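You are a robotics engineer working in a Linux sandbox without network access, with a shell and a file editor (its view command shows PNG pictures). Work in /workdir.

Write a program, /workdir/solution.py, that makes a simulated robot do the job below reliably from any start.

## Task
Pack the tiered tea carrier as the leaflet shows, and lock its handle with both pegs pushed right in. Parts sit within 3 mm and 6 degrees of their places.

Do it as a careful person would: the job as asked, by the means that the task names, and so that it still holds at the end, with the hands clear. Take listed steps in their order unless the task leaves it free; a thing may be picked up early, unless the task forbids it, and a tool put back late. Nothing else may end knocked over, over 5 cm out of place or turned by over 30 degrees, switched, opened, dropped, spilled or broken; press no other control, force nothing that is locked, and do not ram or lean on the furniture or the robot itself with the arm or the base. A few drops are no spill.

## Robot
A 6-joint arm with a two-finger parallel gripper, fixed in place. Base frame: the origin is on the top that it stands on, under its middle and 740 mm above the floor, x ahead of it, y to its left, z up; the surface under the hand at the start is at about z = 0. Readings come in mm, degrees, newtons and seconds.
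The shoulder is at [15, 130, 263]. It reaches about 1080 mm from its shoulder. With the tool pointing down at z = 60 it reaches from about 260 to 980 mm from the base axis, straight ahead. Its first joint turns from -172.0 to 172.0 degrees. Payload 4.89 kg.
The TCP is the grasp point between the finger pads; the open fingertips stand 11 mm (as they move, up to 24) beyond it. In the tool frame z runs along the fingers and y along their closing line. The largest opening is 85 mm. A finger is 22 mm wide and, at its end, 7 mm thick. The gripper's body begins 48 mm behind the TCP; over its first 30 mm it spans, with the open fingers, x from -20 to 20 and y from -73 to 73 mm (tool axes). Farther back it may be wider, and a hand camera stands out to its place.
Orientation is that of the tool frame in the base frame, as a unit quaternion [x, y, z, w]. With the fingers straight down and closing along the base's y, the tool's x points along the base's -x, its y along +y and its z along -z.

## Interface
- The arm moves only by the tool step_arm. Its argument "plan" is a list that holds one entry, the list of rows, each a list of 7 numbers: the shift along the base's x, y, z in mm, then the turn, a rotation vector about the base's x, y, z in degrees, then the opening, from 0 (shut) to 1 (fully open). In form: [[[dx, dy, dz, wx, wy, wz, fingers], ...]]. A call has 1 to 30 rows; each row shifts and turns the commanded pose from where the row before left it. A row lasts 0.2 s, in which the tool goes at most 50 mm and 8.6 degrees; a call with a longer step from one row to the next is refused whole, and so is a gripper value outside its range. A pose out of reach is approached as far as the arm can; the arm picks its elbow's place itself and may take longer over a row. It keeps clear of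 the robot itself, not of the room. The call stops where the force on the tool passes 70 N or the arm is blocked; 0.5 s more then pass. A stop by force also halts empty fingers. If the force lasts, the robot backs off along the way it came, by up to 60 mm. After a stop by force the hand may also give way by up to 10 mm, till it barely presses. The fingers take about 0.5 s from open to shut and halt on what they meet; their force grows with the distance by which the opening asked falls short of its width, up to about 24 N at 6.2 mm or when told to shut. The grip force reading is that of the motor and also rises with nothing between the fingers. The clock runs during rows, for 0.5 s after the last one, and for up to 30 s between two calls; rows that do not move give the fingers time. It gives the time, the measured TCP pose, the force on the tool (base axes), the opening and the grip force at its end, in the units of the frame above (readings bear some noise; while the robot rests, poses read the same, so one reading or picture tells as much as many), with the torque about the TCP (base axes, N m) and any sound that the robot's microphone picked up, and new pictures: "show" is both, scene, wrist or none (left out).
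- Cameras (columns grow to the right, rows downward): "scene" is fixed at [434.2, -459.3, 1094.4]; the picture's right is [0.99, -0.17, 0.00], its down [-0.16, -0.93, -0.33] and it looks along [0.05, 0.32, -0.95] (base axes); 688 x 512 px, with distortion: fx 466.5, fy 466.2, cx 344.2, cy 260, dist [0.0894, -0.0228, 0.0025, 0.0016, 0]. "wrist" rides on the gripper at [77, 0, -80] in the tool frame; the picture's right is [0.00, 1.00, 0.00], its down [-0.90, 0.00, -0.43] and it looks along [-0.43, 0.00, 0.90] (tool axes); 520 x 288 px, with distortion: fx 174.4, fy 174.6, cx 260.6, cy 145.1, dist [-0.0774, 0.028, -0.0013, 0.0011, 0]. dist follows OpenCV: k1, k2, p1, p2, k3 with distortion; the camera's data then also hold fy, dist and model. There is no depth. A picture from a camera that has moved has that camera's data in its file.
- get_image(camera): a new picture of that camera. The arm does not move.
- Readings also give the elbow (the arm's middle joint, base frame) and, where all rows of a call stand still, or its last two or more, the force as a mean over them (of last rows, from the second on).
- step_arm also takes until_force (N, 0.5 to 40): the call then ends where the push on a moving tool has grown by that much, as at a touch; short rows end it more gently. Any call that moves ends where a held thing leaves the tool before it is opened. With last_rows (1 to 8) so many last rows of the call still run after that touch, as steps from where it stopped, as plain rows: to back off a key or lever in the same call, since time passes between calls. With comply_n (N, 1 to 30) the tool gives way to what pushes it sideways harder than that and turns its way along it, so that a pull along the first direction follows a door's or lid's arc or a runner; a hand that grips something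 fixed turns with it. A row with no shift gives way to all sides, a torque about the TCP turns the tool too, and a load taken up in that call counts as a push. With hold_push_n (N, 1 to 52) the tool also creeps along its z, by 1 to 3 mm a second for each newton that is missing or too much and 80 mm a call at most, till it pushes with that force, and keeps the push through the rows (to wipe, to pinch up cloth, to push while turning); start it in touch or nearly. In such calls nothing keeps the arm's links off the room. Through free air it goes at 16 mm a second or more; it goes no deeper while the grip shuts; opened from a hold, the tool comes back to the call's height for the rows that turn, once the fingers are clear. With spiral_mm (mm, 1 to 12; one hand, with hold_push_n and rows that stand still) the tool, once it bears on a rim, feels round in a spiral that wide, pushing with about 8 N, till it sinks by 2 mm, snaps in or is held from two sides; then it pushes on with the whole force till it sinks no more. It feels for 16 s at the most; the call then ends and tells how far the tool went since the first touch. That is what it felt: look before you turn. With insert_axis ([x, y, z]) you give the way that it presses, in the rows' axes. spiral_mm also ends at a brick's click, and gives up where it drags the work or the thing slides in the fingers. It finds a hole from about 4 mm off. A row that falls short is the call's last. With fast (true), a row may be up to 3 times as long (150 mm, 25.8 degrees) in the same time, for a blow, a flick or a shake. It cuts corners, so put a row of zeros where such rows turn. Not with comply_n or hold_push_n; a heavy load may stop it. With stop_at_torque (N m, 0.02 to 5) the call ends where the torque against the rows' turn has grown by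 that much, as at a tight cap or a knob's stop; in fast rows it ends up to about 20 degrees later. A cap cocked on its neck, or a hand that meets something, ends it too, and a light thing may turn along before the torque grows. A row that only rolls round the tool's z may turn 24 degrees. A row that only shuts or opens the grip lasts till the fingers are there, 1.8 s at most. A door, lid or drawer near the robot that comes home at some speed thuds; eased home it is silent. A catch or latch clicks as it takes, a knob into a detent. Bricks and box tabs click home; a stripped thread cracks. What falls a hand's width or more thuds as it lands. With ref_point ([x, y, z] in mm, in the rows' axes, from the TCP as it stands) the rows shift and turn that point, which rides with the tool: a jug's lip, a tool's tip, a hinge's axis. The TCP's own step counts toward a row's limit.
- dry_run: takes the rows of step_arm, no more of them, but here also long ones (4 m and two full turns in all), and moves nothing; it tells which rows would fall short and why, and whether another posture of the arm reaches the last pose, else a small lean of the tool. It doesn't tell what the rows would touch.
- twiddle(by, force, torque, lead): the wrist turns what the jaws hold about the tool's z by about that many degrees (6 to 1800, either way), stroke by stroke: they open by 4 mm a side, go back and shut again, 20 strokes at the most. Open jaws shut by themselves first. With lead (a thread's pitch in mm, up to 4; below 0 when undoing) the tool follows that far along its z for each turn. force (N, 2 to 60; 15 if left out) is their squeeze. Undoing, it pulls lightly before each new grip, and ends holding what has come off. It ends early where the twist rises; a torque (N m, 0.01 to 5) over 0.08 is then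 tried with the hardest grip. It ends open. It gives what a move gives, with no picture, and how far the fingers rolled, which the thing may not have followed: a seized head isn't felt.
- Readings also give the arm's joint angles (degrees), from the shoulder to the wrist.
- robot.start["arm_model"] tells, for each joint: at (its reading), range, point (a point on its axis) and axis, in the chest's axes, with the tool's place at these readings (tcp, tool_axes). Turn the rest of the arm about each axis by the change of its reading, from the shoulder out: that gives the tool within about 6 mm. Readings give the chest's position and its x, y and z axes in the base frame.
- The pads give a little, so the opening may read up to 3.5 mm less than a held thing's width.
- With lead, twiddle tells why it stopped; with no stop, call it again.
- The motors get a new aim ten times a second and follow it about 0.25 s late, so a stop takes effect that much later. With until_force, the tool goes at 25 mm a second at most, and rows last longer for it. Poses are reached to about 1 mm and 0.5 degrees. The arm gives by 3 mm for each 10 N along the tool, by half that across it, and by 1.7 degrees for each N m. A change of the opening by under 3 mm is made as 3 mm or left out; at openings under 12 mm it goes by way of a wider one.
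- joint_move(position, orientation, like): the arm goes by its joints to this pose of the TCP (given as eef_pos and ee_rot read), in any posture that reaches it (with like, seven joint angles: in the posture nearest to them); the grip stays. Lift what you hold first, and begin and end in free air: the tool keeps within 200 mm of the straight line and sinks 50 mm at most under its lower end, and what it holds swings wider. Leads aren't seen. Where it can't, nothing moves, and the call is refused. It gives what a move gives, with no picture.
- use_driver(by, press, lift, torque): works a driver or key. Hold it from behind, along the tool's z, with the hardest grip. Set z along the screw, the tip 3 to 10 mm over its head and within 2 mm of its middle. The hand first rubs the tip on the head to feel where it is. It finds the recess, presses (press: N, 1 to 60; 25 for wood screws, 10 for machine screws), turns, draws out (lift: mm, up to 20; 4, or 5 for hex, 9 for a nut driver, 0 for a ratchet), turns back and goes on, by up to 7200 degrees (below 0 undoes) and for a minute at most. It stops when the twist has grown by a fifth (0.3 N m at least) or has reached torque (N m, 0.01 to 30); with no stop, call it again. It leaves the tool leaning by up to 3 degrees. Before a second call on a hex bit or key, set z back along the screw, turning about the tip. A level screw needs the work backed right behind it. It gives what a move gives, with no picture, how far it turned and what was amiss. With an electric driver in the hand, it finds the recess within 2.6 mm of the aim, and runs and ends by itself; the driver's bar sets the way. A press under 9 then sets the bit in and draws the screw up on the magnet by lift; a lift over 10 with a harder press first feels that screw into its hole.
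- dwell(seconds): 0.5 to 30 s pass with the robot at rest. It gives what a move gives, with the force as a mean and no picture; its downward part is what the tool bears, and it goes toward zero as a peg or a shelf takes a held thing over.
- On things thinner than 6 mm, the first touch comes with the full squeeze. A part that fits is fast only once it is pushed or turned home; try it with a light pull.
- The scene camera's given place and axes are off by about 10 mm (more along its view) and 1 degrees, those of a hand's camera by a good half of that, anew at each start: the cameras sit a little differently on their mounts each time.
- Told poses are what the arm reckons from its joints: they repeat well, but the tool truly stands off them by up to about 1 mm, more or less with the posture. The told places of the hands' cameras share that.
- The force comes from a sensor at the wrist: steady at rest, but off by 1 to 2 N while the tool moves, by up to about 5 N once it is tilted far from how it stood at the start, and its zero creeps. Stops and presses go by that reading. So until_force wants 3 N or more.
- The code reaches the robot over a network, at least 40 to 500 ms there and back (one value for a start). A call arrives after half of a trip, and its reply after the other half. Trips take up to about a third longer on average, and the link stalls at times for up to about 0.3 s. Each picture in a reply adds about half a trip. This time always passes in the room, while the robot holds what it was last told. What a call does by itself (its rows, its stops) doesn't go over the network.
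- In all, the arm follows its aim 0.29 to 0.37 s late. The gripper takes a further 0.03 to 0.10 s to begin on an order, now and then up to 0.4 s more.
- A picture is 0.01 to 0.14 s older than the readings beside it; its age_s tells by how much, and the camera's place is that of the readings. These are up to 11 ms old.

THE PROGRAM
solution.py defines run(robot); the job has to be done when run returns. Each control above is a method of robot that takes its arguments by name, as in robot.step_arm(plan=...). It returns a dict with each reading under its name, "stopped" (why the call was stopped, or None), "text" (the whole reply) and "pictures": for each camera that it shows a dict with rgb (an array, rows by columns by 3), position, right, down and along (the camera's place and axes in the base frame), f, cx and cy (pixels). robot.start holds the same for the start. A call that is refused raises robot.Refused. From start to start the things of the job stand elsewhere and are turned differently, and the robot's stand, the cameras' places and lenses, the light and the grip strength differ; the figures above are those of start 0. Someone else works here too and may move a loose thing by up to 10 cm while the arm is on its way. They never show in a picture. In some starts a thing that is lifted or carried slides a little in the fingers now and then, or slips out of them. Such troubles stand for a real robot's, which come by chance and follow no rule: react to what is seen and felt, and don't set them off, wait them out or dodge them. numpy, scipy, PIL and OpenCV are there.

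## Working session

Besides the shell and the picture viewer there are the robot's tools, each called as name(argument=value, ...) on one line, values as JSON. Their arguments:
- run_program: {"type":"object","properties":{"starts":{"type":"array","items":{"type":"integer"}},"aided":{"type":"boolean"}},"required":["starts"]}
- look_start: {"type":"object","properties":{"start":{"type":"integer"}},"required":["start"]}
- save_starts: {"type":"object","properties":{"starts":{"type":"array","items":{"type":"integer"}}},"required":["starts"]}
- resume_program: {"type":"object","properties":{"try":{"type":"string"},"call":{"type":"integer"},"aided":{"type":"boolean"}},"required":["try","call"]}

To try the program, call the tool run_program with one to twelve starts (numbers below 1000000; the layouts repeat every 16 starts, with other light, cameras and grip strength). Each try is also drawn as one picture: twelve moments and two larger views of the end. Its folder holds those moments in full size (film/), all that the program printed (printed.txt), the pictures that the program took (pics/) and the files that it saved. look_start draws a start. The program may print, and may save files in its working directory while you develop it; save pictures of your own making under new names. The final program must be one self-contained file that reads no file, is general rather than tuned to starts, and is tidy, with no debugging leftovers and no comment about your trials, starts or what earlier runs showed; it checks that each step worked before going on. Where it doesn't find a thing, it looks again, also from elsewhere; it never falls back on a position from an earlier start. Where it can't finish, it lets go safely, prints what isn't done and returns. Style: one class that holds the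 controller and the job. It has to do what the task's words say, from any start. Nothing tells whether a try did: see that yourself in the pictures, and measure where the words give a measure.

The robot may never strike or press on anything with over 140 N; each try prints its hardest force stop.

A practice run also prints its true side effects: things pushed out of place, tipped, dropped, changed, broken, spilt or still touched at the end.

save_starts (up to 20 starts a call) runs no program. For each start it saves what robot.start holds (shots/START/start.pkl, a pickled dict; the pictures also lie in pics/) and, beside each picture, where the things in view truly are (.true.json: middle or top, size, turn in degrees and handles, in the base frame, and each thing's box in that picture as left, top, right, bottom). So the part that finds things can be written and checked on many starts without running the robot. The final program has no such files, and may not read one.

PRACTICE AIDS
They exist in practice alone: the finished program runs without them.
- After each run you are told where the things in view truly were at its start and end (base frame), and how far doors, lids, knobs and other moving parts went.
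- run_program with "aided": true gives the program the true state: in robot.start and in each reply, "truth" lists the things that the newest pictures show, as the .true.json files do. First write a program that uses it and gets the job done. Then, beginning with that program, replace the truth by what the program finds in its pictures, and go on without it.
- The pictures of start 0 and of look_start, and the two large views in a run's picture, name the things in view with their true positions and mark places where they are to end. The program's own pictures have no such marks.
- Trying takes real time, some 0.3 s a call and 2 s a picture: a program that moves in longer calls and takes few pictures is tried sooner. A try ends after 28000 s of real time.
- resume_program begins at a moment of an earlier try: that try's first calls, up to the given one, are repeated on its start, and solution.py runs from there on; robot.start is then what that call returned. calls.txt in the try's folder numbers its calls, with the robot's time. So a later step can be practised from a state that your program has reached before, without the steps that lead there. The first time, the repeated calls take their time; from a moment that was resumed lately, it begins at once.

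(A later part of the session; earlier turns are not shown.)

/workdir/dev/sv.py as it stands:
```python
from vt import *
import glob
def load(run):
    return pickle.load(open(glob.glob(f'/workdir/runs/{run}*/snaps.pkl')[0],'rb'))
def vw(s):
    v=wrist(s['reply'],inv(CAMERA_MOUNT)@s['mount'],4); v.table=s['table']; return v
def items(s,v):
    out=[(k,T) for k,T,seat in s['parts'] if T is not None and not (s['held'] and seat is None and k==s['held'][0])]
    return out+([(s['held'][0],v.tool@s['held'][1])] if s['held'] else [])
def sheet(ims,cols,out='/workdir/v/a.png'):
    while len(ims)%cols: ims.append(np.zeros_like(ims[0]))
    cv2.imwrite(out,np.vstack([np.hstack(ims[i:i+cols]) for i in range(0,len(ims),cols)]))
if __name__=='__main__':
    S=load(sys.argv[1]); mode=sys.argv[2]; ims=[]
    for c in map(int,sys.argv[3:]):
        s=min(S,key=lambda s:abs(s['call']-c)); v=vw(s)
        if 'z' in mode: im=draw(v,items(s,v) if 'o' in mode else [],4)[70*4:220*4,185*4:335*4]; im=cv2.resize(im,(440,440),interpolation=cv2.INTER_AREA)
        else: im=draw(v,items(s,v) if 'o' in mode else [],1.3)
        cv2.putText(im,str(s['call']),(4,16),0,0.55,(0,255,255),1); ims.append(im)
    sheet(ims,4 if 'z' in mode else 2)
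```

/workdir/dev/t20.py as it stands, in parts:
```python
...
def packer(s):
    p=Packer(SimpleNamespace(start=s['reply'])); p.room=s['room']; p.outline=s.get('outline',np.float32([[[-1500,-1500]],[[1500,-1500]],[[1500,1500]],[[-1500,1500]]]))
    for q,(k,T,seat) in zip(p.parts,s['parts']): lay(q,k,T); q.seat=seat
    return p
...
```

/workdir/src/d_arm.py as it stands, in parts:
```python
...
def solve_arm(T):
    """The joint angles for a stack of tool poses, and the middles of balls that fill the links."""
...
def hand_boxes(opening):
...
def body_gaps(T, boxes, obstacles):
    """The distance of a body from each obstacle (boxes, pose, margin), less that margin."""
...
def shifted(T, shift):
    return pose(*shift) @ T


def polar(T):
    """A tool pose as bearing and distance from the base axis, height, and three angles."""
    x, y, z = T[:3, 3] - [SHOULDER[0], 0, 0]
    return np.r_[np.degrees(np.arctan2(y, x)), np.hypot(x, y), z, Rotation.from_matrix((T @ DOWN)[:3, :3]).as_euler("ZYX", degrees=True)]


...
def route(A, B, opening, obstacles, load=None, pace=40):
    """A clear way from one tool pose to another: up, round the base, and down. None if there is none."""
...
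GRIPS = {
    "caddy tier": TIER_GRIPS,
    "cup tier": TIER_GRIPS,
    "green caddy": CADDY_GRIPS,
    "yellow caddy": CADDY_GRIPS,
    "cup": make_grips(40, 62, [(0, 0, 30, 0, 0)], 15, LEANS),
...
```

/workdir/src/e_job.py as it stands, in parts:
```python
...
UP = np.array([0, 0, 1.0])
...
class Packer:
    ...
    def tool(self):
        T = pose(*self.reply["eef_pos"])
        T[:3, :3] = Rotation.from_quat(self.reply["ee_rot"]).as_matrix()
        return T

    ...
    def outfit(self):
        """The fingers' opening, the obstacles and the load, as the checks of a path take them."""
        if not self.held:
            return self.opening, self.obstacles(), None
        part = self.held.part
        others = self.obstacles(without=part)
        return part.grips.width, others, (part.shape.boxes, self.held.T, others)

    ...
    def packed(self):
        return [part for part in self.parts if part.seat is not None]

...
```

```bash
cd /workdir && cat src/b_shapes.py dev/tail.py dev/t29.py dev/sum.sh
```

```text
# ---------------------------------------------------------------- the parts' shapes
# A box is (x0, x1, y0, y1, z0, z1). An edge sample is a row of 13 numbers: its place, its
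# direction, the normals of the two faces that meet there, and its sort.

SMOOTH, CREASE, BRIGHT_RIM = 0, 1, 2


def both_ends(*boxes):
    return [b for x0, x1, *rest in boxes for b in ((x0, x1, *rest), (-x1, -x0, *rest))]


def rim_boxes(a, b, inner_a, inner_b, z0, z1):
    return both_ends((inner_a, a, -b, b, z0, z1)) + [(-a, a, inner_b, b, z0, z1), (-a, a, -b, -inner_b, z0, z1)]


def box_edges(boxes, spacing):
    """Samples of the outward edges of a body that is made of boxes."""
    rows, eye, solid = [], np.eye(3), np.array(boxes, float).reshape(-1, 3, 2)
    for box, axis, i, j in itertools.product(solid, range(3), (0, 1), (0, 1)):
        u, v = (axis + 1) % 3, (axis + 2) % 3
        length = box[axis, 1] - box[axis, 0]
        count = max(1, round(length / spacing))
        for k in range(count):
            place = eye[axis] * (box[axis, 0] + length * (k + 0.5) / count) + eye[u] * box[u, i] + eye[v] * box[v, j]
            rows.append([*place, *eye[axis], *eye[u] * (2 * i - 1), *eye[v] * (2 * j - 1), CREASE])
    edges = np.unique(np.array(rows), axis=0)
    for a, b in ((1, 1), (1, -1), (-1, 1)):
        probe = (edges[:, :3] + 0.2 * (a * edges[:, 6:9] + b * edges[:, 9:12]))[:, None]
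        edges = edges[~((probe > solid[..., 0]) & (probe < solid[..., 1])).all(2).any(1)]
    return edges


def circle_edge(radius, z, count, x=0.0, up=1, outward=1, sort=CREASE):
    out = ring(1, count)
    face = np.tile([0, 0, up], (count, 1))
    return np.c_[ring(radius, count, z, x), np.cross(face, out), face, outward * out, np.full(count, sort)]


def side_edges(radius, z, flare=0.0, count=48):
    """Samples round a turned wall; only those on the outline show."""
    out = ring(1, count)
    facets = [carry(pose(yaw=turn * 180 / count), out) - [0, 0, flare] for turn in (-1, 1)]
    return np.c_[ring(radius, count, z), out * flare + [0, 0, 1], *facets, np.full(count, SMOOTH)]


def round_boxes(radius, z0, z1):
    return [(-radius * a, radius * a, -radius * b, radius * b, z0, z1) for a, b in ((0.92, 0.38), (0.7, 0.7), (0.38, 0.92))]


def box_halo(x0, x1, b, top, margin, spacing=20):
    """Rows (x, y, height, outward x, outward y) of places just beside an oblong."""
    xs = np.linspace(x0, x1, int((x1 - x0) / spacing) + 4)[1:-1]
    ys = np.linspace(-b, b, int(2 * b / spacing) + 4)[1:-1]
    return np.array([(x, s * (b + margin), top, 0, s) for x in xs for s in (-1, 1)]
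                    + [(x + s * margin, y, top, s, 0) for y in ys for x, s in ((x0, -1), (x1, 1))], float)


def moved_boxes(boxes, T):
    points = np.array([carry(T, corners(box)) for box in boxes])
    return np.stack([points.min(1), points.max(1)], 2).reshape(-1, 6)


def moved_edges(edges, T):
    return np.c_[carry(T, edges[:, :3]), (edges[:, 3:12].reshape(-1, 3, 3) @ T[:3, :3].T).reshape(-1, 9), edges[:, 12]]


def hull(boxes):
    return np.c_[boxes[:, 0::2].min(0), boxes[:, 1::2].max(0)].reshape(1, 6)


def round_halo(radius, top):
    return np.c_[ring(radius, 16, top), ring(1, 16)[:, :2]]


def make_body(boxes, lumps, period, **more):
    """boxes: for keeping clear; lumps: convex pieces, by their corners; period: the turn that leaves the part the same."""
    middle = (lumps.min((0, 1)) + lumps.max((0, 1))) / 2
    return SimpleNamespace(boxes=boxes, lumps=lumps, period=period, middle=middle, size=np.linalg.norm(lumps - middle, axis=2).max(), **more)


def make_shape(boxes, edges, skin, halo, period, cell, colours, profile=()):
    """skin: (colour, points) that show from above; cell: the step of a search for the part;
    colours: what its middle may look like; profile: the radii and heights of a turned part."""
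    lumps = [np.vstack([ring(radius, 20, z) for radius, z in profile])] if profile else [corners(box) for box in boxes]
    return make_body(np.array(boxes, float), np.array(lumps), period, edges=np.vstack(edges), skin=skin, halo=halo,
                     cell=cell, colours=colours, height=skin[-1][1][0, 2])


def tier_shape(pockets, radius, ribs):
    boxes = rim_boxes(80, 55, 74, 49, 5, 51) + [(-80, 80, -55, 55, 5, 14)]
    edges = [box_edges(boxes, 7)] + [circle_edge(radius, 14, 20, x, outward=-1) for x in pockets]
    rim = np.vstack([lattice(range(-60, 61, 20), (-52, 52), [51]), lattice((-77, 77), range(-40, 41, 20), [51])])
    skin = [("red", rim), ("red", np.vstack([ring(radius / 2, 5, 10, x) for x in pockets])),
            ("gold", np.vstack([lattice(ribs, (-14, 0, 14), [14]), lattice((-30, 0, 30), (-29, 29), [14])]))]
    return make_shape(boxes + [(-73, 73, -48, 48, 0, 5)], edges, skin, box_halo(-80, 80, 55, 51, 7), 180, 6, ("red", "gold"))


def frame_shape():
    boxes = rim_boxes(97, 63, 74, 49, 0, 18) + [(-97, 97, -63, 63, 0, 13)]
    boxes += both_ends((82.3, 91.7, -17.8, 17.8, 0, 139), (82.3, 91.7, -10, 10, 0, 166.5))
    skin = [("dark", lattice(range(-90, 91, 30), (-56, -20, 20, 56), [18])),
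            ("dark", lattice((-87, 87), (-6, 6), (60, 100, 135, 155)))]
    return make_shape(boxes, [box_edges(boxes, 7)], skin, box_halo(-97, 97, 63, 18, 8), 180, 7, ("dark",))


def lid_shape():
    boxes = [(-80, 80, -55, 55, 5, 13)]
    edges = [box_edges(boxes, 6), circle_edge(9.3, 31, 14)]
    skin = [("red", lattice((-75, -55, -35, 35, 55, 75), (-50, -28, 0, 28, 50), [13])), ("red", lattice([0], (-34, 34), [13]))]
    boxes += [(-73, 73, -48, 48, 0, 5)] + round_boxes(10, 13, 31)
    return make_shape(boxes, edges, skin, box_halo(-80, 80, 55, 13, 7), 180, 6, ("red", "yellow"))


def handle_shape():
    boxes = [(-81.2, 81.2, -18, 18, 0, 12), (-114, 114, 11, 18, 0, 12), (-114, 114, -18, -11, 0, 12),
             (-62, 62, -7, 7, 38, 52), (-62.5, 62.5, -8.9, 8.9, 40, 50)]
    boxes += both_ends((92.8, 114, -18, 18, 0, 12), (48.5, 59.5, -7, 7, 12, 38))
    skin = [("dark", lattice((-108, -72, -40, -15, 15, 40, 72, 108), (-12, 12), [12])), ("dark", lattice(range(-56, 57, 28), [0], [48]))]
    return make_shape(boxes, [box_edges(boxes, 5)], skin, box_halo(-114, 114, 18, 12, 7), 180, 5, ("dark",))


def peg_shape():
    """The origin is under the head's middle and the shank points along x."""
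    boxes = [(-8.6, 8.6, -7.6, 7.6, 0.4, 19.6), (8.6, 29, -4, 4, 1, 8)]
    tip = [(33.7, y, z, 0, 1, 0, 1, 0, 0, 0, 0, s, CREASE) for y in (-1.2, 0, 1.2) for z, s in ((2.6, -1), (6.4, 1))]
    edges = box_edges(boxes, 2.5)
    skin = [("tan", lattice((-4, 4), (-4, 4), [17])), ("tan", lattice((14, 19, 24, 29), [0], [6]))]
    head, shank = box_halo(-9, 9, 8, 20, 5, 9), box_halo(9, 34, 4, 8, 5, 9)
    halo = np.vstack([head[head[:, 3] < 1], shank[shank[:, 3] > -1]])
    return make_shape(boxes + [(29, 34, -2, 2, 2.5, 6.5)], [edges[edges[:, 0] < 28.9], tip], skin, halo, 360, 3, ("tan",))


def caddy_shape(colour):
    edges = [circle_edge(23.7, 33, 40), circle_edge(23.3, 0.5, 24, up=-1)] + [side_edges(23.7, z) for z in (6, 13, 20, 27)]
    skin = [(colour, np.vstack([ring(19, 10, 33), ring(8, 4, 33)]))]
    return make_shape(round_boxes(23.5, 0, 33), edges, skin, round_halo(29, 33), 0, 4, (colour,), ((23.5, 0), (23.7, 33)))


def cup_shape():
    edges = [circle_edge(20, 32.7, 32, sort=BRIGHT_RIM), circle_edge(17.7, 32.7, 32, outward=-1, sort=BRIGHT_RIM)]
    edges += [side_edges(r, z, 0.1) for r, z in ((18, 14), (18.7, 20))]
    skin = [("white", np.vstack([ring(18, 12, 33), ring(8, 4, 33)]))]
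    boxes, profile = round_boxes(18.5, 12, 32) + round_boxes(15, 0, 12), ((13.8, 0), (16.3, 3), (17.9, 8), (19.9, 33))
    return make_shape(boxes, edges, skin, round_halo(25, 33), 0, 3, ("white",), profile)


SHAPES = {
    "frame": frame_shape(),
    "caddy tier": tier_shape((-34, 34), 25, (-5, 0, 5)),
    "cup tier": tier_shape((-47, 0, 47), 18.7, (-23.5, 23.5)),
    "lid": lid_shape(),
    "handle": handle_shape(),
    "green caddy": caddy_shape("green"),
    "yellow caddy": caddy_shape("yellow"),
    "cup": cup_shape(),
    "peg": peg_shape(),
}
KINDS = list(SHAPES)

# How a small part may lie after a fall. Each lie comes from an earlier one by a turn about z and a tip backwards about y.
# Then follow the height of the part's middle in both, and the width along y and the period in the new one.
LIES = {
    "peg on end": ("peg", 0, 90, 10, 9, 16, 360),
    "peg upside down": ("peg on end", 0, 90, 9, 10, 16, 360),
    "peg on its left side": ("peg on end", 90, 90, 9, 8, 20, 360),
    "peg on its right side": ("peg on end", -90, 90, 9, 8, 20, 360),
    "cup on its side": ("cup", 0, 85, 20, 18.9, 39, 360),
    "cup upside down": ("cup on its side", 0, 95, 18.9, 13, 39, 0),
    "green caddy on its side": ("green caddy", 0, 90, 16.5, 23.7, 47.5, 360),
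    "green caddy upside down": ("green caddy on its side", 0, 90, 23.7, 16.5, 47.5, 0),
    "yellow caddy on its side": ("yellow caddy", 0, 90, 16.5, 23.7, 47.5, 360),
    "yellow caddy upside down": ("yellow caddy on its side", 0, 90, 23.7, 16.5, 47.5, 0),
}


def tip_over(lie):
    """The pose that the frame of the earlier lie has in this one."""
    _, turn, tip, before, after, *_ = LIES[lie]
    return pose(z=after, pitch=-tip) @ pose(z=-before, yaw=turn)


def own_frame(lie):
    """The pose that a part's own frame has in the frame of one of its lies."""
    return tip_over(lie) @ own_frame(LIES[lie][0]) if lie in LIES else np.eye(4)


def lying_shape(lie):
    shape = SHAPES[next(kind for kind in KINDS if lie.startswith(kind + " "))]
    T = own_frame(lie)
    return make_body(moved_boxes(shape.boxes, T), carry(T, shape.lumps), LIES[lie][6])


SHAPES.update({lie: lying_shape(lie) for lie in LIES})

LEAFLET = np.array([[-210, 210, -3, 3, 0, 297]], float), pose(y=-67, roll=-26.8)
LEAFLET_TILES = carry(LEAFLET[1], lattice(range(-220, 220, 44), [0], range(-8, 297, 44))[:, None] + corners((0, 44, -4, 4, 0, 44)))
BEHIND_LEAFLET = np.array([[-210, 210, 0, 130, 0, 120], [-1500, 1500, 130, 400, 0, 1500]], float)

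# The leaflet's steps: each part with its place in the frame.
STEPS = [
    ("caddy tier", pose(z=13)),
    ("green caddy", pose(-34, 0, 22.5)),
    ("yellow caddy", pose(34, 0, 22.5)),
    ("cup tier", pose(z=59)),
    ("cup", pose(0, 0, 68.5)),
    ("cup", pose(-47, 0, 68.5)),
    ("cup", pose(47, 0, 68.5)),
    ("lid", pose(z=105)),
    ("handle", pose(z=139)),
    ("peg", pose(-100.6, 0, 151)),
    ("peg", pose(100.6, 0, 151, 180)),
]


def joined(members):
    """One shape from shapes at poses that are about square to one another, less the edges where they touch."""
    boxes, edges = [], []
    for shape, T in members:
        boxes.append(moved_boxes(shape.boxes, pose(*T[:3, 3], 180 * round(yaw_of(T) / 180))))
        edges.append(moved_edges(shape.edges, T))
    for i, j in itertools.permutations(range(len(members)), 2):
        points = edges[i][:, None, :3]
        edges[i] = edges[i][~((points > boxes[j][:, 0::2] - 1.2) & (points < boxes[j][:, 1::2] + 1.2)).all(2).any(1)]
    return SimpleNamespace(boxes=np.vstack(boxes), edges=np.vstack(edges), period=180)


# ======== dev instrumentation
import pickle, time, traceback
_NAME={'carrier frame':'frame','caddy tier':'caddy tier','cup tier':'cup tier','carrier lid':'lid','carrier handle':'handle','green tea caddy':'green caddy','yellow tea caddy':'yellow caddy','tasting cup':'cup','locking peg':'peg','tea carrier leaflet':'leaflet'}
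_log=open('log.txt','w'); _snaps=[]; _calls=[0]
def L(*a): print(f'[{_calls[0]}]',*a,file=_log,flush=True)
def _f(v,n=1): return '('+' '.join(f'{x:.{n}f}' for x in v)+')'
def _d(T): u=untwist(T); return _f(u[:3])+_f(np.degrees(u[3:]))
def _wrap(name,after):
    f=getattr(Packer,name)
    def g(self,*a,**k):
        pre=dict(held=self.held and self.held.T.copy(),frame=self.frame.T,T=getattr(a[0],'T',None) if a and isinstance(a[0],SimpleNamespace) else None,t=time.process_time())
        r=f(self,*a,**k); after(self,r,pre,*a,**k); return r
    setattr(Packer,name,g)
class _R:
    def __init__(s,r): s.r=r; s.start=r.start; s.Refused=r.Refused
    def __getattr__(s,n):
        def g(**k):
            r=getattr(s.r,n)(**k); _calls[0]+=1
            if n=='dry_run' and 'would fall short' in r: L('  dry:',r['text'][:200].replace('\n',' '))
            elif n!='dry_run' and n!='get_image':
                extra=[x for x in r if x not in ('stopped','text','time_s','eef_pos','ee_rot','wrist_force','torque','opening','grasp_force','joint angles','elbow','pictures','truth','chest position','chest axes') and not x.startswith('joints allow') and 'mean' not in x]
                extra=[x for x in extra if not x.startswith('stopped in')]
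                if (r['stopped'] and 'as was asked' not in r['stopped']) or extra: L('  stop:',str(r['stopped'])[:70],[(x,r[x]) for x in extra],_f(r['wrist_force']),r['opening'])
            return r
        return g
def _snap(self,v,pre,*a,**k):
    _snaps.append(dict(call=_calls[0],reply=dict(self.reply),mount=self.mount,table=v.table,held=self.held and (self.held.part.lie,self.held.T.copy(),np.eye(4),self.held.seen),room=self.room,leaflet=self.leaflet,outline=self.outline,parts=[(p.lie,p.T,p.seat) for p in self.parts]))
_wrap('last_view',_snap)
_wrap('learn_mount',lambda s,r,pre,*a: L('mount',_d(inv(CAMERA_MOUNT)@s.mount),len(a[1])))
_wrap('take_stock',lambda s,r,pre: L('stock',[(p.kind,p.T is not None and _f([*p.T[:2,3],yaw_of(p.T)],0)) for p in s.parts],'cpu',round(time.process_time()-pre['t'])))
_wrap('track',lambda s,r,pre,p,v: L(' track',p.lie,r,p.T is not None and _f([*(p.T-pre['T'])[:2,3],wrap(yaw_of(p.T)-yaw_of(pre['T']))]),p.T is not None and is_ready(p) and round(judge(p.lie,p.T,v).quality,2)))
def _th(s,r,pre,v):
    z=(inv(pre['held'])@s.held.T)[2,3]
    y=yaw_of(inv(pre['held'])@s.held.T)
    if abs(z)>1.4 or abs(y)>0.7: L(' slid',round(z,1),round(y,1))
_wrap('track_held',_th)
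def _co(s,r,pre,p,H):
    if s.held.seen is None: return L(' closed',s.reply['opening'])
    v=_snaps.pop() and s.last_view(); f=fit_edges(p.shape,v.tool@s.held.seen,[v],(.01,)*6); L(' closed',s.reply['opening'],_f([*(inv(H)@s.held.seen)[:2,3],yaw_of(inv(H)@s.held.seen)]),f'{f.share:.2f}/{f.count:.0f}')
_wrap('close_on',_co)
_wrap('offset',lambda s,r,pre,t: L(' at',_f(r),'F',_f(s.reply['wrist_force']),'stop' if s.reply['stopped'] else ''))
def _tc(s,r,pre,v,screens=()):
    f=fit_edges(s.carrier(),s.frame.T,[v],(.01,)*6,screens=screens); L(' carrier',_d(inv(pre['frame'])@s.frame.T),r,f'{f.share:.2f}/{f.count:.0f}')
_wrap('track_carrier',_tc)
_wrap('measure_seat',lambda s,r,pre,p,*a: L(' SEAT',p.kind,_d(r[0]),f'{r[1]:.2f}'))
_wrap('peg_gap',lambda s,r,pre,p,*a: L(' PEG',r if r is None else round(r,1)))
_wrap('set_down',lambda s,r,pre,*a: L(' SET DOWN'))
_wrap('attempt',lambda s,r,pre,*a: r and L('TROUBLE',str(r)[:110]))
_wrap('choose_grasp',lambda s,r,pre,p,g,t: L('GRASP',p.lie,g.width,r and (_f(polar(p.T@r.hold),0),len(r.shifts)),'cpu',round(time.process_time()-pre['t'],1),'t',s.reply['time_s']))
_wrap('hunt',lambda s,r,pre,p: L('hunted',p.lie,_f([*p.T[:3,3],yaw_of(p.T),tilt_of(p.T)],0)))
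_fl=find_lie
def find_lie(kind,views,known,place):
    f=_fl(kind,views,known,place); tr=[t for t in _snaps[-1]['reply'].get('truth',[]) if _NAME.get(t['name'])==kind]
    t=min(tr,key=lambda t:np.linalg.norm(t['centre']-place),default=None); _snaps[-1]['examine']=(kind,len(views),place,t)
    if f is None: L(' EXAM',kind,len(views),'none',_f(place,0),t and (t['centre'],t['tilt'])); return f
    O=f.T@own_frame(f.lie)
    L(' EXAM',f.lie,len(views),f'r{f.rating:.2f}',f'tilt {tilt_of(O):.0f} z {f.T[2,3]:.0f}',t and f"| true tilt {t['tilt']} z {t['centre'][2]:.0f} err "+_f(carry(O,SHAPES[kind].middle[None])[0]-t['centre'],0)); return f
_wrap('mind_leaflet',lambda s,r,pre,*a: L('leaflet',r and _f([*s.leaflet[:2,3],yaw_of(s.leaflet)],0)))
import os
if os.path.exists('/workdir/dev/hook.py'): exec(open('/workdir/dev/hook.py').read())
_run=run
def run(robot):
    _t=time.time()
    try: _run(_R(robot))
    except Exception: L(traceback.format_exc()[-700:]); print(traceback.format_exc().splitlines()[-1][:100])
    L('real',round(time.time()-_t),'cpu',round(time.process_time()))
    pickle.dump(_snaps,open('snaps.pkl','wb'))
from t20 import *
def setup(run,call,kind):
    S=load(run); s=min(S,key=lambda s:abs(s['call']-call)); p=packer(s); p.leaflet=s['leaflet']; p.mount=s['mount']; p.table=s['table']
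    p.in_reach=lambda path: True
    return S,s,p
if __name__=='__main__':
    S,s,p=setup('017_start6',515,'peg')
    q=[q for q in p.parts if q.kind=='peg' and q.seat is None][0]
    lay(q,'peg on end',pose(645,306,0,-59))
    g=GRIPS['peg on end']; tip=tip_over('peg on end')
    spots=np.array([pose(520,-3),pose(272,408)])
    targets=(spots[:,None]@turns(30)).reshape(-1,4,4)@inv(tip)
    puts=p.put_costs(q,(targets[:,None]@g.poses).reshape(-1,4,4)).reshape(len(targets),-1).min(0)
    takes=q.T@g.poses
    cl=clearances(takes,g.wide,p.obstacles(q))
    for i,T in enumerate(g.poses):
        print(polar(T)[3:].round(),'take',cl[i].min().round(1),cl[i].argmin(),'put',puts[i].round(2))
    print(cl.shape)
#!/bin/bash
# short digest of a run's logs
for d in /workdir/runs/$1_start*; do echo "== ${d##*_}"; grep -E "EXAM|TROUBLE|DROPPED|Error|force on the tool passed" $d/log.txt | grep -v "${2:-slipped}" | cut -c1-100 | awk '{printf "%s; ", $0}' | sed 's/ | true//g; s/EXAM//g; s/TROUBLE the/!/g; s/err ([-0 1]*)//g; s/tilt [0-9]* z [-0-9]* tilt/t/g; s/DROPPED/D/g; s/ 4 r/ r/g; s/  */ /g' | cut -c1-${3:-900}; echo; done
```

```bash
cd /workdir && cat dev/t20.py | head -40; cat dev/hook_seat.py; sed -n 1,60p runs/020_start6/log.txt | cut -c1-170; ls runs/020_start6; sed -n 84,100p runs/020_start6/calls.txt | cut -c1-220
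```

```text
from sv import *
exec(open('/workdir/src/e_job.py').read())
def packer(s):
    p=Packer(SimpleNamespace(start=s['reply'])); p.room=s['room']; p.outline=s.get('outline',np.float32([[[-1500,-1500]],[[1500,-1500]],[[1500,1500]],[[-1500,1500]]]))
    for q,(k,T,seat) in zip(p.parts,s['parts']): lay(q,k,T); q.seat=seat
    return p
if __name__=='__main__':
  for run,calls,xy in (('014_start3',(248,249,250,261,263,266,270),(719,424)),('014_start6',(235,237,247,249,251),(609,380))):
    S=load(run)
    for s in [s for s in S if s['call'] in calls]:
        p=packer(s); q=[q for q in p.parts if q.kind=='peg' and q.seat is None][0]; q.T=None; q.fallen=True; v=vw(s); t0=time.time()
        c=np.array([*xy,0.]) if s['call']>251 or run[-1]=='6' else np.array([813,223,0.])
        p.seek([q],[v],c,320); 
        best={l:max([round(p.rate(q,l,T,[v]).quality,2) for T in search(SHAPES[l],v,c,18,2)] or [0]) for l in lies(q)}
        print(run[4:],s['call'],q.T is not None and (q.lie,q.T[:3,3].round().tolist(),round(yaw_of(q.T))),[float(x) for x in best.values()],round(time.time()-t0,1))
_rng=np.random.default_rng(); _dropped=set(); _which={1,4,8,9,int(_rng.choice([2,3])),int(_rng.choice([5,6,7])),10,11}
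_bring=Packer.bring
def _drop_bring(self,seat,shift):
    part=self.held.part; n=len(self.packed()); r=_bring(self,seat,shift)
    if n in _dropped or n not in _which: return r
    _dropped.add(n)
    if part.kind!='peg':
        self.move(self.straight(self.aim(self.target(part.kind,r),shift),25))
        self.move(self.straight(self.aim(self.target(part.kind,r),UP*_rng.uniform(max(0.4*shift[2],34),max(shift[2],35))),15))
    elif _rng.random()<0.4:
        self.move(self.straight(self.aim(self.frame.T@r,(-22,0,30)),15)); self.move(self.straight(self.aim(self.frame.T@r,(-22,-17,4)),15))
    self.opening=part.grips.width+12
    self.reply=self.robot.step_arm(plan=[self.rows(np.array([self.tool()]*3))],show='none'); L('DROPPED',part.kind,_f((inv(self.frame.T)@self.tool()@self.held.T)[:3,3],0)); self.lose()
Packer.bring=_drop_bring
[12] mount (2.6 1.7 17.1)(0.0 -0.0 -0.1) 4
[13] leaflet (812 604 -6)
[16] leaflet (800 608 -9)
[25] mount (1.6 0.5 18.2)(-0.1 0.1 -0.1) 5
[25] stock [('frame', '(474 367 83)'), ('caddy tier', '(244 447 6)'), ('green caddy', '(124 200 -20)'), ('yellow caddy', '(67 376 -20)'), ('cup tier', '(280 216 166)'), (
[26] GRASP caddy tier 6 ('(70 530 44 6 0 0)', 1) cpu 0.3 t 96.1
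[27]  track caddy tier True (0.5 -0.3 0.1) 0.55
[28]  track caddy tier True (0.1 -0.3 -0.0) 0.62
[30]  closed 6.0 (0.5 -0.5 0.3) 0.61/50
[34]  carrier (0.0 0.0 0.0)(0.0 -0.0 0.0) False 0.00/0
[36]  carrier (0.0 0.3 0.0)(0.0 -0.0 -0.0) True 0.87/128
[39]   stop: None [('heard', 'thud')] (0.2 0.6 0.1) 18.0
[39] DROPPED caddy tier (-1 -0 167)
[39] TROUBLE the caddy tier slipped out of the fingers
[43]  track caddy tier True (0.2 0.2 -0.6) 0.64
[43]  track peg True (-0.3 -0.2 0.6) 0.76
[45]  track caddy tier True (0.2 -0.2 -0.0) 0.65
[45]  carrier (-0.2 -0.2 0.1)(0.0 -0.0 -0.0) False 0.76/37
[45]  SEAT caddy tier (0.3 -0.2 0.2)(0.1 0.2 -0.5) 0.92
[46] GRASP green caddy 47.5 ('(73 214 36 -80 -24 -0)', 1) cpu 0.2 t 151.9
[48]  track green caddy True (1.0 -0.5 0.0) 0.55
[49]  track green caddy False (32.8 50.0 60.0) 0.11
[51] GRASP green caddy 47.5 ('(69 271 36 -50 -24 -0)', 1) cpu 0.2 t 165.3
[52]  track green caddy True (-0.6 -0.5 0.0) 0.82
[53]  track green caddy True (0.2 0.2 -0.0) 0.88
[55]  closed 47.5
[58]  carrier (-0.0 -0.2 -0.1)(-0.0 0.0 -0.1) True 0.77/59
[61]   stop: None [('heard', 'thud')] (0.1 0.5 -0.4) 59.5
[61] DROPPED green caddy (-33 0 142)
[61] TROUBLE the green caddy slipped out of the fingers
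[65]  track peg True (0.9 -0.6 -7.3) 0.62
[67]  track green caddy True (0.9 0.9 0.0) False
[67]  carrier (-0.0 -0.2 -0.1)(0.0 -0.0 0.0) True 0.84/163
[67]  SEAT green caddy (-1.1 -0.3 -0.4)(0.1 -0.3 -0.0) 0.96
[68] GRASP yellow caddy 47.5 ('(89 376 33 -110 -0 -0)', 1) cpu 0.2 t 200.5
[69]  track yellow caddy True (0.3 -0.3 -0.0) 0.86
[70]  track yellow caddy True (-0.1 -0.2 0.0) 0.87
[72]  closed 47.2
[76]  carrier (0.3 0.1 0.0)(0.0 -0.0 -0.1) True 0.75/83
[79]  carrier (-0.2 -0.5 0.1)(0.0 0.0 -0.0) True 0.52/91
[81]  at (-0.1 0.6 5.7) F (0.0 0.4 0.6) stop
[84]  carrier (-0.0 0.2 0.0)(0.0 -0.0 0.0) True 0.55/154
[84]  SEAT yellow caddy (0.3 0.4 -1.1)(-0.3 0.1 0.0) 0.90
[85] GRASP cup tier 6 ('(49 353 44 -14 -0 -0)', 1) cpu 0.2 t 244.9
[87]  track cup tier True (0.0 -0.4 0.1) 0.83
[88]  track cup tier True (0.2 -0.2 0.0) 0.83
[90]  closed 6.0 (0.4 -0.7 0.3) 0.68/51
[94]  carrier (0.0 0.0 -0.0)(0.0 0.0 0.0) False 0.00/0
[96]  carrier (-4.3 -35.7 0.0)(-0.0 0.0 -16.9) True 0.92/224
[96] TROUBLE the carrier has been moved
[100]  carrier (0.0 0.0 0.0)(0.0 0.0 -0.0) False 0.00/0
[103]  carrier (0.3 -0.4 -0.0)(0.0 -0.0 -0.1) True 0.96/232
[104]   stop: None [('out of reach, approached as far as the arm can', 'row 8 (row 8: joint 6 at its end (1 is at the shoulder); short by 4.0 mm and 4.0 degrees)')] (-0.4
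[104] TROUBLE the arm fell short
[113]  SET DOWN
[114] GRASP cup tier 6 ('(49 354 44 -14 0 0)', 1) cpu 0.2 t 326.9
[115]  track cup tier True (-0.5 0.4 -0.2) 0.8
[116]  track cup tier True (0.1 -0.2 0.1) 0.82
[118]  closed 6.0 (0.3 -0.9 0.5) 0.89/51
[122]  slid -6.7 -0.2
calls.txt
film
film.png
log.txt
pics
printed.txt
snaps.pkl
solution.py
84 244.9 s step_arm
85 246.5 s dry_run
86 253.8 s step_arm
87 258.0 s step_arm
88 260.2 s step_arm
89 263.5 s step_arm
90 264.7 s step_arm
91 266.9 s step_arm
92 267.2 s dry_run
93 274.0 s step_arm
94 278.3 s step_arm
95 278.7 s dry_run
96 283.5 s step_arm
97 286.4 s dry_run
98 289.2 s step_arm
99 289.4 s dry_run
100 295.4 s step_arm
```

```bash
cd /workdir/dev && export OMP_NUM_THREADS=1 OPENBLAS_NUM_THREADS=1 && cat sv.py && cat > t37.py <<'E'
from t29 import *
S=load('020_start6')
for s in S:
    if 86<=s['call']<=104 or 575<=s['call']<=600:
        r=s['reply']; print(s['call'],r['time_s'],r['eef_pos'],np.round(r['joint angles']).tolist(),r['wrist_force'],r['opening'],s['held'] and s['held'][0], [(t['name'],t['centre'],t.get('turn')) for t in r.get('truth',[]) if 'frame' in t['name']])
E
python3 t37.py; grep -n "" ../runs/020_start6/log.txt | awk -F'[][]' '$2>=570 && $2<=610' | cut -c1-200
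```

```text
from vt import *
import glob
def load(run):
    return pickle.load(open(glob.glob(f'/workdir/runs/{run}*/snaps.pkl')[0],'rb'))
def vw(s):
    v=wrist(s['reply'],inv(CAMERA_MOUNT)@s['mount'],4); v.table=s['table']; return v
def items(s,v):
    out=[(k,T) for k,T,seat in s['parts'] if T is not None and not (s['held'] and seat is None and k==s['held'][0])]
    return out+([(s['held'][0],v.tool@s['held'][1])] if s['held'] else [])
def sheet(ims,cols,out='/workdir/v/a.png'):
    while len(ims)%cols: ims.append(np.zeros_like(ims[0]))
    cv2.imwrite(out,np.vstack([np.hstack(ims[i:i+cols]) for i in range(0,len(ims),cols)]))
if __name__=='__main__':
    S=load(sys.argv[1]); mode=sys.argv[2]; ims=[]
    for c in map(int,sys.argv[3:]):
        s=min(S,key=lambda s:abs(s['call']-c)); v=vw(s)
        if 'z' in mode: im=draw(v,items(s,v) if 'o' in mode else [],4)[70*4:220*4,185*4:335*4]; im=cv2.resize(im,(440,440),interpolation=cv2.INTER_AREA)
        else: im=draw(v,items(s,v) if 'o' in mode else [],1.3)
        cv2.putText(im,str(s['call']),(4,16),0,0.55,(0,255,255),1); ims.append(im)
    sheet(ims,4 if 'z' in mode else 2)
87 258.0 [293.1, 265.4, 128.8] [27.0, -0.0, 0.0, 144.0, 144.0, 90.0, -139.0] [0.4, 0.8, -0.5] 30.0 None [('carrier frame', [474.0, 367.0, 84.0], None)]
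88 260.2 [291.5, 265.8, 86.4] [26.0, 8.0, 0.0, 147.0, 155.0, 90.0, -139.0] [0.1, 0.4, -0.2] 30.0 None [('carrier frame', [474.0, 367.0, 84.0], None)]
90 264.7 [292.5, 265.6, 43.6] [26.0, 18.0, 0.0, 148.0, 166.0, 90.0, -140.0] [0.0, 0.2, -0.7] 6.0 cup tier [('carrier frame', [474.0, 367.0, 84.0], None)]
94 278.3 [422.1, 373.8, 228.2] [31.0, 10.0, 0.0, 113.0, 123.0, 90.0, 128.0] [-1.1, 2.8, -1.4] 6.5 cup tier [('carrier frame', [509.0, 359.0, 84.0], None)]
94 278.3 [422.1, 373.8, 228.2] [31.0, 10.0, 0.0, 113.0, 123.0, 90.0, 128.0] [-1.1, 2.8, -1.4] 6.5 cup tier [('carrier frame', [509.0, 359.0, 84.0], None)]
96 283.5 [454.2, 489.1, 248.4] [39.0, 22.0, 0.0, 93.0, 115.0, 90.0, 47.0] [0.1, 0.0, -2.4] 6.0 cup tier [('carrier frame', [509.0, 358.0, 84.0], None)]
100 295.4 [461.8, 380.9, 228.2] [30.0, 14.0, 0.0, 108.0, 122.0, 90.0, 144.0] [0.0, 0.5, -2.2] 6.5 cup tier [('carrier frame', [509.0, 358.0, 84.0], None)]
100 295.4 [461.8, 380.9, 228.2] [30.0, 14.0, 0.0, 108.0, 122.0, 90.0, 144.0] [0.0, 0.5, -2.2] 6.5 cup tier [('carrier frame', [509.0, 358.0, 84.0], None)]
103 306.3 [430.4, 264.8, 247.8] [18.0, -0.0, 0.0, 121.0, 120.0, 90.0, -137.0] [0.1, 0.4, -2.0] 6.0 cup tier [('carrier frame', [509.0, 358.0, 84.0], None)]
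575 1505.3 [643.2, 490.0, 87.0] [26.0, 67.0, 0.0, 37.0, 73.0, 78.0, -12.0] [-0.8, 0.7, -1.3] 85.2 None [('carrier frame', [510.0, 359.0, 84.0], None)]
577 1510.6 [542.3, 540.1, 98.7] [48.0, 50.0, 0.0, 76.0, 120.0, 124.0, 10.0] [0.8, 0.0, 0.2] 85.2 None [('carrier frame', [510.0, 359.0, 84.0], None)]
581 1527.4 [551.5, 528.6, 99.0] [45.0, 56.0, 0.0, 59.0, 94.0, 117.0, 131.0] [0.8, -0.1, 0.2] 38.5 None [('carrier frame', [510.0, 359.0, 84.0], None)]
582 1529.6 [555.1, 504.9, 63.5] [44.0, 56.0, 0.0, 65.0, 100.0, 118.0, 129.0] [0.5, 0.0, -0.1] 38.5 None [('carrier frame', [510.0, 359.0, 84.0], None)]
597 1567.1 [625.5, 153.8, 124.9] [-8.0, 33.0, 0.0, 97.0, 106.0, 65.0, -136.0] [-0.5, 0.9, -1.7] 85.2 None [('carrier frame', [527.0, 342.0, 84.0], None)]
599 1571.5 [585.2, 220.1, 236.0] [14.0, 16.0, 0.0, 106.0, 126.0, 101.0, -108.0] [0.1, 0.2, -0.1] 85.2 None [('carrier frame', [527.0, 342.0, 84.0], None)]
252:[577]  EXAM peg on end 4 r0.63 tilt 87 z 0 | true tilt 90 z 22 err (1 -0 0)
253:[577] hunted peg on end (561 471 0 -113 0)
254:[578] GRASP peg on end 16 None cpu 0.8 t 1510.6
255:[578] GRASP peg on end 16 None cpu 0.2 t 1510.6
256:[579] GRASP peg on end 16 ('(44 694 29 99 34 -0)', 1) cpu 1.0 t 1510.6
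257:[581]  track peg on end True (0.0 0.0 0.0) False
258:[582]  track peg on end True (0.0 0.0 0.0) False
259:[584]  closed 16.0
260:[585] TROUBLE there is no clear way
261:[593]  at (-0.4 0.0 0.9) F (0.1 0.5 -0.8) stop
262:[597]  SET DOWN
263:[610]  EXAM peg on end 4 r0.65 tilt 88 z 1 | true tilt 90 z 22 err (0 -0 1)
264:[610] hunted peg on end (609 180 0 125 0)
```

```bash
cd /workdir/dev && export OMP_NUM_THREADS=1 OPENBLAS_NUM_THREADS=1 && cat > t37.py <<'E'
from t29 import *
S=load('020_start6')
s=[s for s in S if s['call']==94][0]; s0=[s for s in S if s['call']==90][0]
p=packer(s); p.leaflet=s['leaflet']; B=p.tool(); p.reply=s0['reply']; A=shifted(p.tool(),45*UP)
part=[q for q in p.parts if q.kind=='cup tier'][0]; part.grips=GRIPS['cup tier']
p.held=SimpleNamespace(part=part,T=s['held'][1]); 
path=route(A,B,*p.outfit(),30)
op,others,ld=p.outfit()
car=[(q.shape.boxes,q.T,0) for q in p.packed()]
for T in path:
    print(polar(T).round(0).tolist(), solve_arm(T[None]).joints.round(0).tolist()[0], body_gaps((T@p.held.T)[None],part.shape.boxes,car).min().round(1), body_gaps(T[None],hand_boxes(6),car).min().round(1))
E
python3 t37.py; cd ..; sed -n 578,598p runs/020_start6/calls.txt
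```

```text
[49.0, 353.0, 89.0, -14.0, -0.0, 0.0] [27.0, 8.0, 147.0, 155.0, 90.0, -140.0] 37.3 47.2
[49.0, 353.0, 97.0, -14.0, -0.0, 0.0] [27.0, 6.0, 146.0, 152.0, 90.0, -140.0] 40.0 47.2
[49.0, 353.0, 117.0, -14.0, -0.0, 0.0] [27.0, 2.0, 145.0, 147.0, 90.0, -140.0] 55.5 47.3
[49.0, 353.0, 145.0, -14.0, -0.0, 0.0] [27.0, -3.0, 143.0, 140.0, 90.0, -140.0] 56.2 56.9
[49.0, 353.0, 172.0, -14.0, -0.0, 0.0] [27.0, -8.0, 141.0, 134.0, 90.0, -140.0] 64.3 84.3
[49.0, 353.0, 199.0, -14.0, -0.0, 0.0] [27.0, -12.0, 139.0, 127.0, 90.0, -140.0] 70.3 111.6
[49.0, 353.0, 220.0, -14.0, -0.0, 0.0] [27.0, -14.0, 137.0, 123.0, 90.0, -140.0] 70.3 129.2
[49.0, 353.0, 228.0, -14.0, -0.0, 0.0] [27.0, -15.0, 136.0, 121.0, 90.0, -140.0] 70.3 131.5
[49.0, 354.0, 228.0, -16.0, -0.0, 0.0] [27.0, -15.0, 136.0, 122.0, 90.0, -137.0] 69.7 129.2
[49.0, 358.0, 228.0, -22.0, -0.0, 0.0] [27.0, -14.0, 136.0, 122.0, 90.0, -132.0] 45.4 120.9
[49.0, 362.0, 228.0, -29.0, -0.0, 0.0] [27.0, -13.0, 135.0, 122.0, 90.0, -124.0] 51.5 109.9
[49.0, 367.0, 228.0, -36.0, -0.0, -0.0] [27.0, -12.0, 134.0, 122.0, 90.0, -117.0] 57.0 109.9
[48.0, 372.0, 228.0, -43.0, -0.0, -0.0] [27.0, -11.0, 134.0, 122.0, 90.0, -109.0] 61.6 106.4
[48.0, 376.0, 228.0, -51.0, -0.0, -0.0] [28.0, -11.0, 133.0, 122.0, 90.0, -102.0] 65.1 102.6
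[48.0, 381.0, 228.0, -58.0, -0.0, -0.0] [28.0, -10.0, 133.0, 123.0, 90.0, -94.0] 67.5 102.6
[48.0, 386.0, 228.0, -65.0, -0.0, -0.0] [28.0, -9.0, 132.0, 123.0, 90.0, -87.0] 68.9 100.7
[48.0, 390.0, 228.0, -73.0, -0.0, -0.0] [28.0, -8.0, 131.0, 123.0, 90.0, -79.0] 69.6 97.3
[48.0, 395.0, 228.0, -80.0, -0.0, -0.0] [28.0, -8.0, 131.0, 123.0, 90.0, -72.0] 69.5 94.4
[48.0, 400.0, 228.0, -87.0, -0.0, -0.0] [28.0, -7.0, 130.0, 123.0, 90.0, -64.0] 68.9 92.2
[48.0, 404.0, 228.0, -94.0, -0.0, -0.0] [29.0, -6.0, 129.0, 123.0, 90.0, -57.0] 67.9 90.7
[48.0, 409.0, 228.0, -102.0, -0.0, -0.0] [29.0, -5.0, 129.0, 123.0, 90.0, -50.0] 59.3 87.8
[48.0, 414.0, 228.0, -109.0, -0.0, -0.0] [29.0, -5.0, 128.0, 123.0, 90.0, -42.0] 46.2 83.5
[48.0, 418.0, 228.0, -116.0, -0.0, -0.0] [29.0, -4.0, 128.0, 123.0, 90.0, -35.0] 101.3 78.8
[48.0, 423.0, 228.0, -124.0, -0.0, -0.0] [29.0, -3.0, 127.0, 123.0, 90.0, -27.0] 95.8 75.5
[48.0, 427.0, 228.0, -131.0, -0.0, -0.0] [29.0, -3.0, 126.0, 123.0, 90.0, -20.0] 89.8 74.6
[47.0, 432.0, 228.0, -138.0, -0.0, -0.0] [29.0, -2.0, 126.0, 123.0, 90.0, -13.0] 83.5 74.6
[47.0, 437.0, 228.0, -145.0, -0.0, -0.0] [29.0, -1.0, 125.0, 123.0, 90.0, -5.0] 76.9 74.6
[47.0, 441.0, 228.0, -153.0, -0.0, -0.0] [30.0, -1.0, 124.0, 124.0, 90.0, 2.0] 70.2 74.4
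[47.0, 446.0, 228.0, -160.0, -0.0, -0.0] [30.0, -0.0, 124.0, 124.0, 90.0, 10.0] 60.6 73.2
[47.0, 451.0, 228.0, -167.0, -0.0, -0.0] [30.0, 1.0, 123.0, 124.0, 90.0, 17.0] 50.0 71.1
[47.0, 455.0, 228.0, -175.0, -0.0, -0.0] [30.0, 1.0, 122.0, 124.0, 90.0, 24.0] 35.7 68.8
[47.0, 460.0, 228.0, 178.0, -0.0, -0.0] [30.0, 2.0, 122.0, 124.0, 90.0, 32.0] 22.6 66.6
[47.0, 465.0, 228.0, 171.0, -0.0, -0.0] [30.0, 2.0, 121.0, 124.0, 90.0, 39.0] 24.2 68.8
[47.0, 469.0, 228.0, 164.0, -0.0, -0.0] [30.0, 3.0, 121.0, 124.0, 90.0, 47.0] 23.1 67.5
[47.0, 474.0, 228.0, 156.0, -0.0, -0.0] [30.0, 4.0, 120.0, 124.0, 90.0, 54.0] 24.3 69.0
[47.0, 478.0, 228.0, 149.0, -0.0, -0.0] [30.0, 4.0, 119.0, 124.0, 90.0, 61.0] 22.4 70.2
[47.0, 483.0, 228.0, 142.0, -0.0, -0.0] [30.0, 5.0, 119.0, 124.0, 90.0, 69.0] 22.4 71.2
[46.0, 488.0, 228.0, 134.0, -0.0, -0.0] [30.0, 6.0, 118.0, 124.0, 90.0, 76.0] 17.8 72.1
[46.0, 492.0, 228.0, 127.0, -0.0, -0.0] [30.0, 6.0, 117.0, 124.0, 90.0, 83.0] 17.4 72.8
[46.0, 497.0, 228.0, 120.0, -0.0, -0.0] [31.0, 7.0, 117.0, 123.0, 90.0, 91.0] 17.4 73.3
[46.0, 502.0, 228.0, 113.0, -0.0, -0.0] [31.0, 7.0, 116.0, 123.0, 90.0, 98.0] 17.4 73.6
[46.0, 506.0, 228.0, 105.0, -0.0, -0.0] [31.0, 8.0, 115.0, 123.0, 90.0, 105.0] 17.5 73.7
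[46.0, 511.0, 228.0, 98.0, -0.0, -0.0] [31.0, 9.0, 115.0, 123.0, 90.0, 113.0] 17.5 73.5
[46.0, 516.0, 228.0, 91.0, -0.0, -0.0] [31.0, 9.0, 114.0, 123.0, 90.0, 120.0] 17.5 73.0
[46.0, 519.0, 228.0, 85.0, -0.0, -0.0] [31.0, 10.0, 113.0, 123.0, 90.0, 126.0] 17.5 71.5
[46.0, 520.0, 228.0, 83.0, -0.0, -0.0] [31.0, 10.0, 113.0, 123.0, 90.0, 128.0] 17.5 72.0
578 1514.0 s get_image
579 1517.8 s dry_run
580 1525.2 s step_arm
581 1527.4 s step_arm
582 1529.6 s step_arm
583 1532.7 s step_arm
584 1534.0 s step_arm
585 1536.0 s step_arm
586 1540.0 s dry_run
587 1543.1 s step_arm
588 1543.2 s get_image
589 1543.9 s dry_run
590 1550.7 s step_arm
591 1554.2 s step_arm
592 1556.8 s step_arm
593 1560.0 s step_arm
594 1561.2 s step_arm
595 1563.1 s step_arm
596 1565.1 s step_arm
597 1567.1 s step_arm
598 1567.5 s dry_run
```

```bash
cd /workdir/dev && export OMP_NUM_THREADS=1 OPENBLAS_NUM_THREADS=1 && python3 sv.py 020_start6 o 90 94 96 100 && python3 - <<'E'
from t29 import *
S=load('020_start6')
for s in S:
    if 86<=s['call']<=125:
        r=s['reply']; print(s['call'],r['eef_pos'],r['torque'],r['grasp_force'],[(t['name'],t['centre'],t.get('tilt')) for t in r.get('truth',[]) if 'cup tier' in t['name']])
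E
```

```text
87 [293.1, 265.4, 128.8] [-0.14, 0.05, -0.01] 0.2 [('cup tier', [279.0, 215.0, 26.0], 0)]
88 [291.5, 265.8, 86.4] [-0.08, -0.01, 0.0] 0.1 [('cup tier', [279.0, 215.0, 26.0], 0)]
90 [292.5, 265.6, 43.6] [0.04, -0.02, -0.01] 35.0 [('cup tier', [279.0, 215.0, 26.0], 0)]
94 [422.1, 373.8, 228.2] [0.09, -0.01, 0.28] 35.5 [('cup tier', [471.0, 368.0, 180.0], 4)]
94 [422.1, 373.8, 228.2] [0.09, -0.01, 0.28] 35.5 [('cup tier', [471.0, 368.0, 180.0], 4)]
96 [454.2, 489.1, 248.4] [-0.09, 0.01, -0.02] 34.7 [('cup tier', [461.0, 538.0, 199.0], 5)]
100 [461.8, 380.9, 228.2] [-0.04, 0.06, 0.02] 35.4 [('cup tier', [504.0, 361.0, 174.0], 9)]
100 [461.8, 380.9, 228.2] [-0.04, 0.06, 0.02] 35.4 [('cup tier', [504.0, 361.0, 174.0], 9)]
103 [430.4, 264.8, 247.8] [0.0, -0.02, -0.01] 35.0 [('cup tier', [409.0, 220.0, 198.0], 5)]
113 [293.0, 265.9, 171.3] [-0.02, 0.06, -0.03] 0.0 [('cup tier', [279.0, 216.0, 26.0], 0)]
115 [293.0, 266.1, 129.4] [-0.06, 0.04, -0.02] 0.1 [('cup tier', [279.0, 216.0, 26.0], 0)]
116 [292.4, 265.8, 85.4] [-0.06, 0.05, -0.02] 0.0 [('cup tier', [279.0, 216.0, 26.0], 0)]
118 [292.9, 265.8, 44.2] [0.01, 0.05, -0.02] 34.9 [('cup tier', [279.0, 215.0, 26.0], 0)]
122 [462.9, 381.0, 227.7] [-0.02, 0.04, 0.0] 34.9 [('cup tier', [509.0, 359.0, 202.0], 0)]
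122 [462.9, 381.0, 227.7] [-0.02, 0.04, 0.0] 34.9 [('cup tier', [509.0, 359.0, 202.0], 0)]
125 [431.7, 264.3, 248.1] [0.05, -0.01, 0.0] 35.0 [('cup tier', [409.0, 217.0, 216.0], 1)]
```

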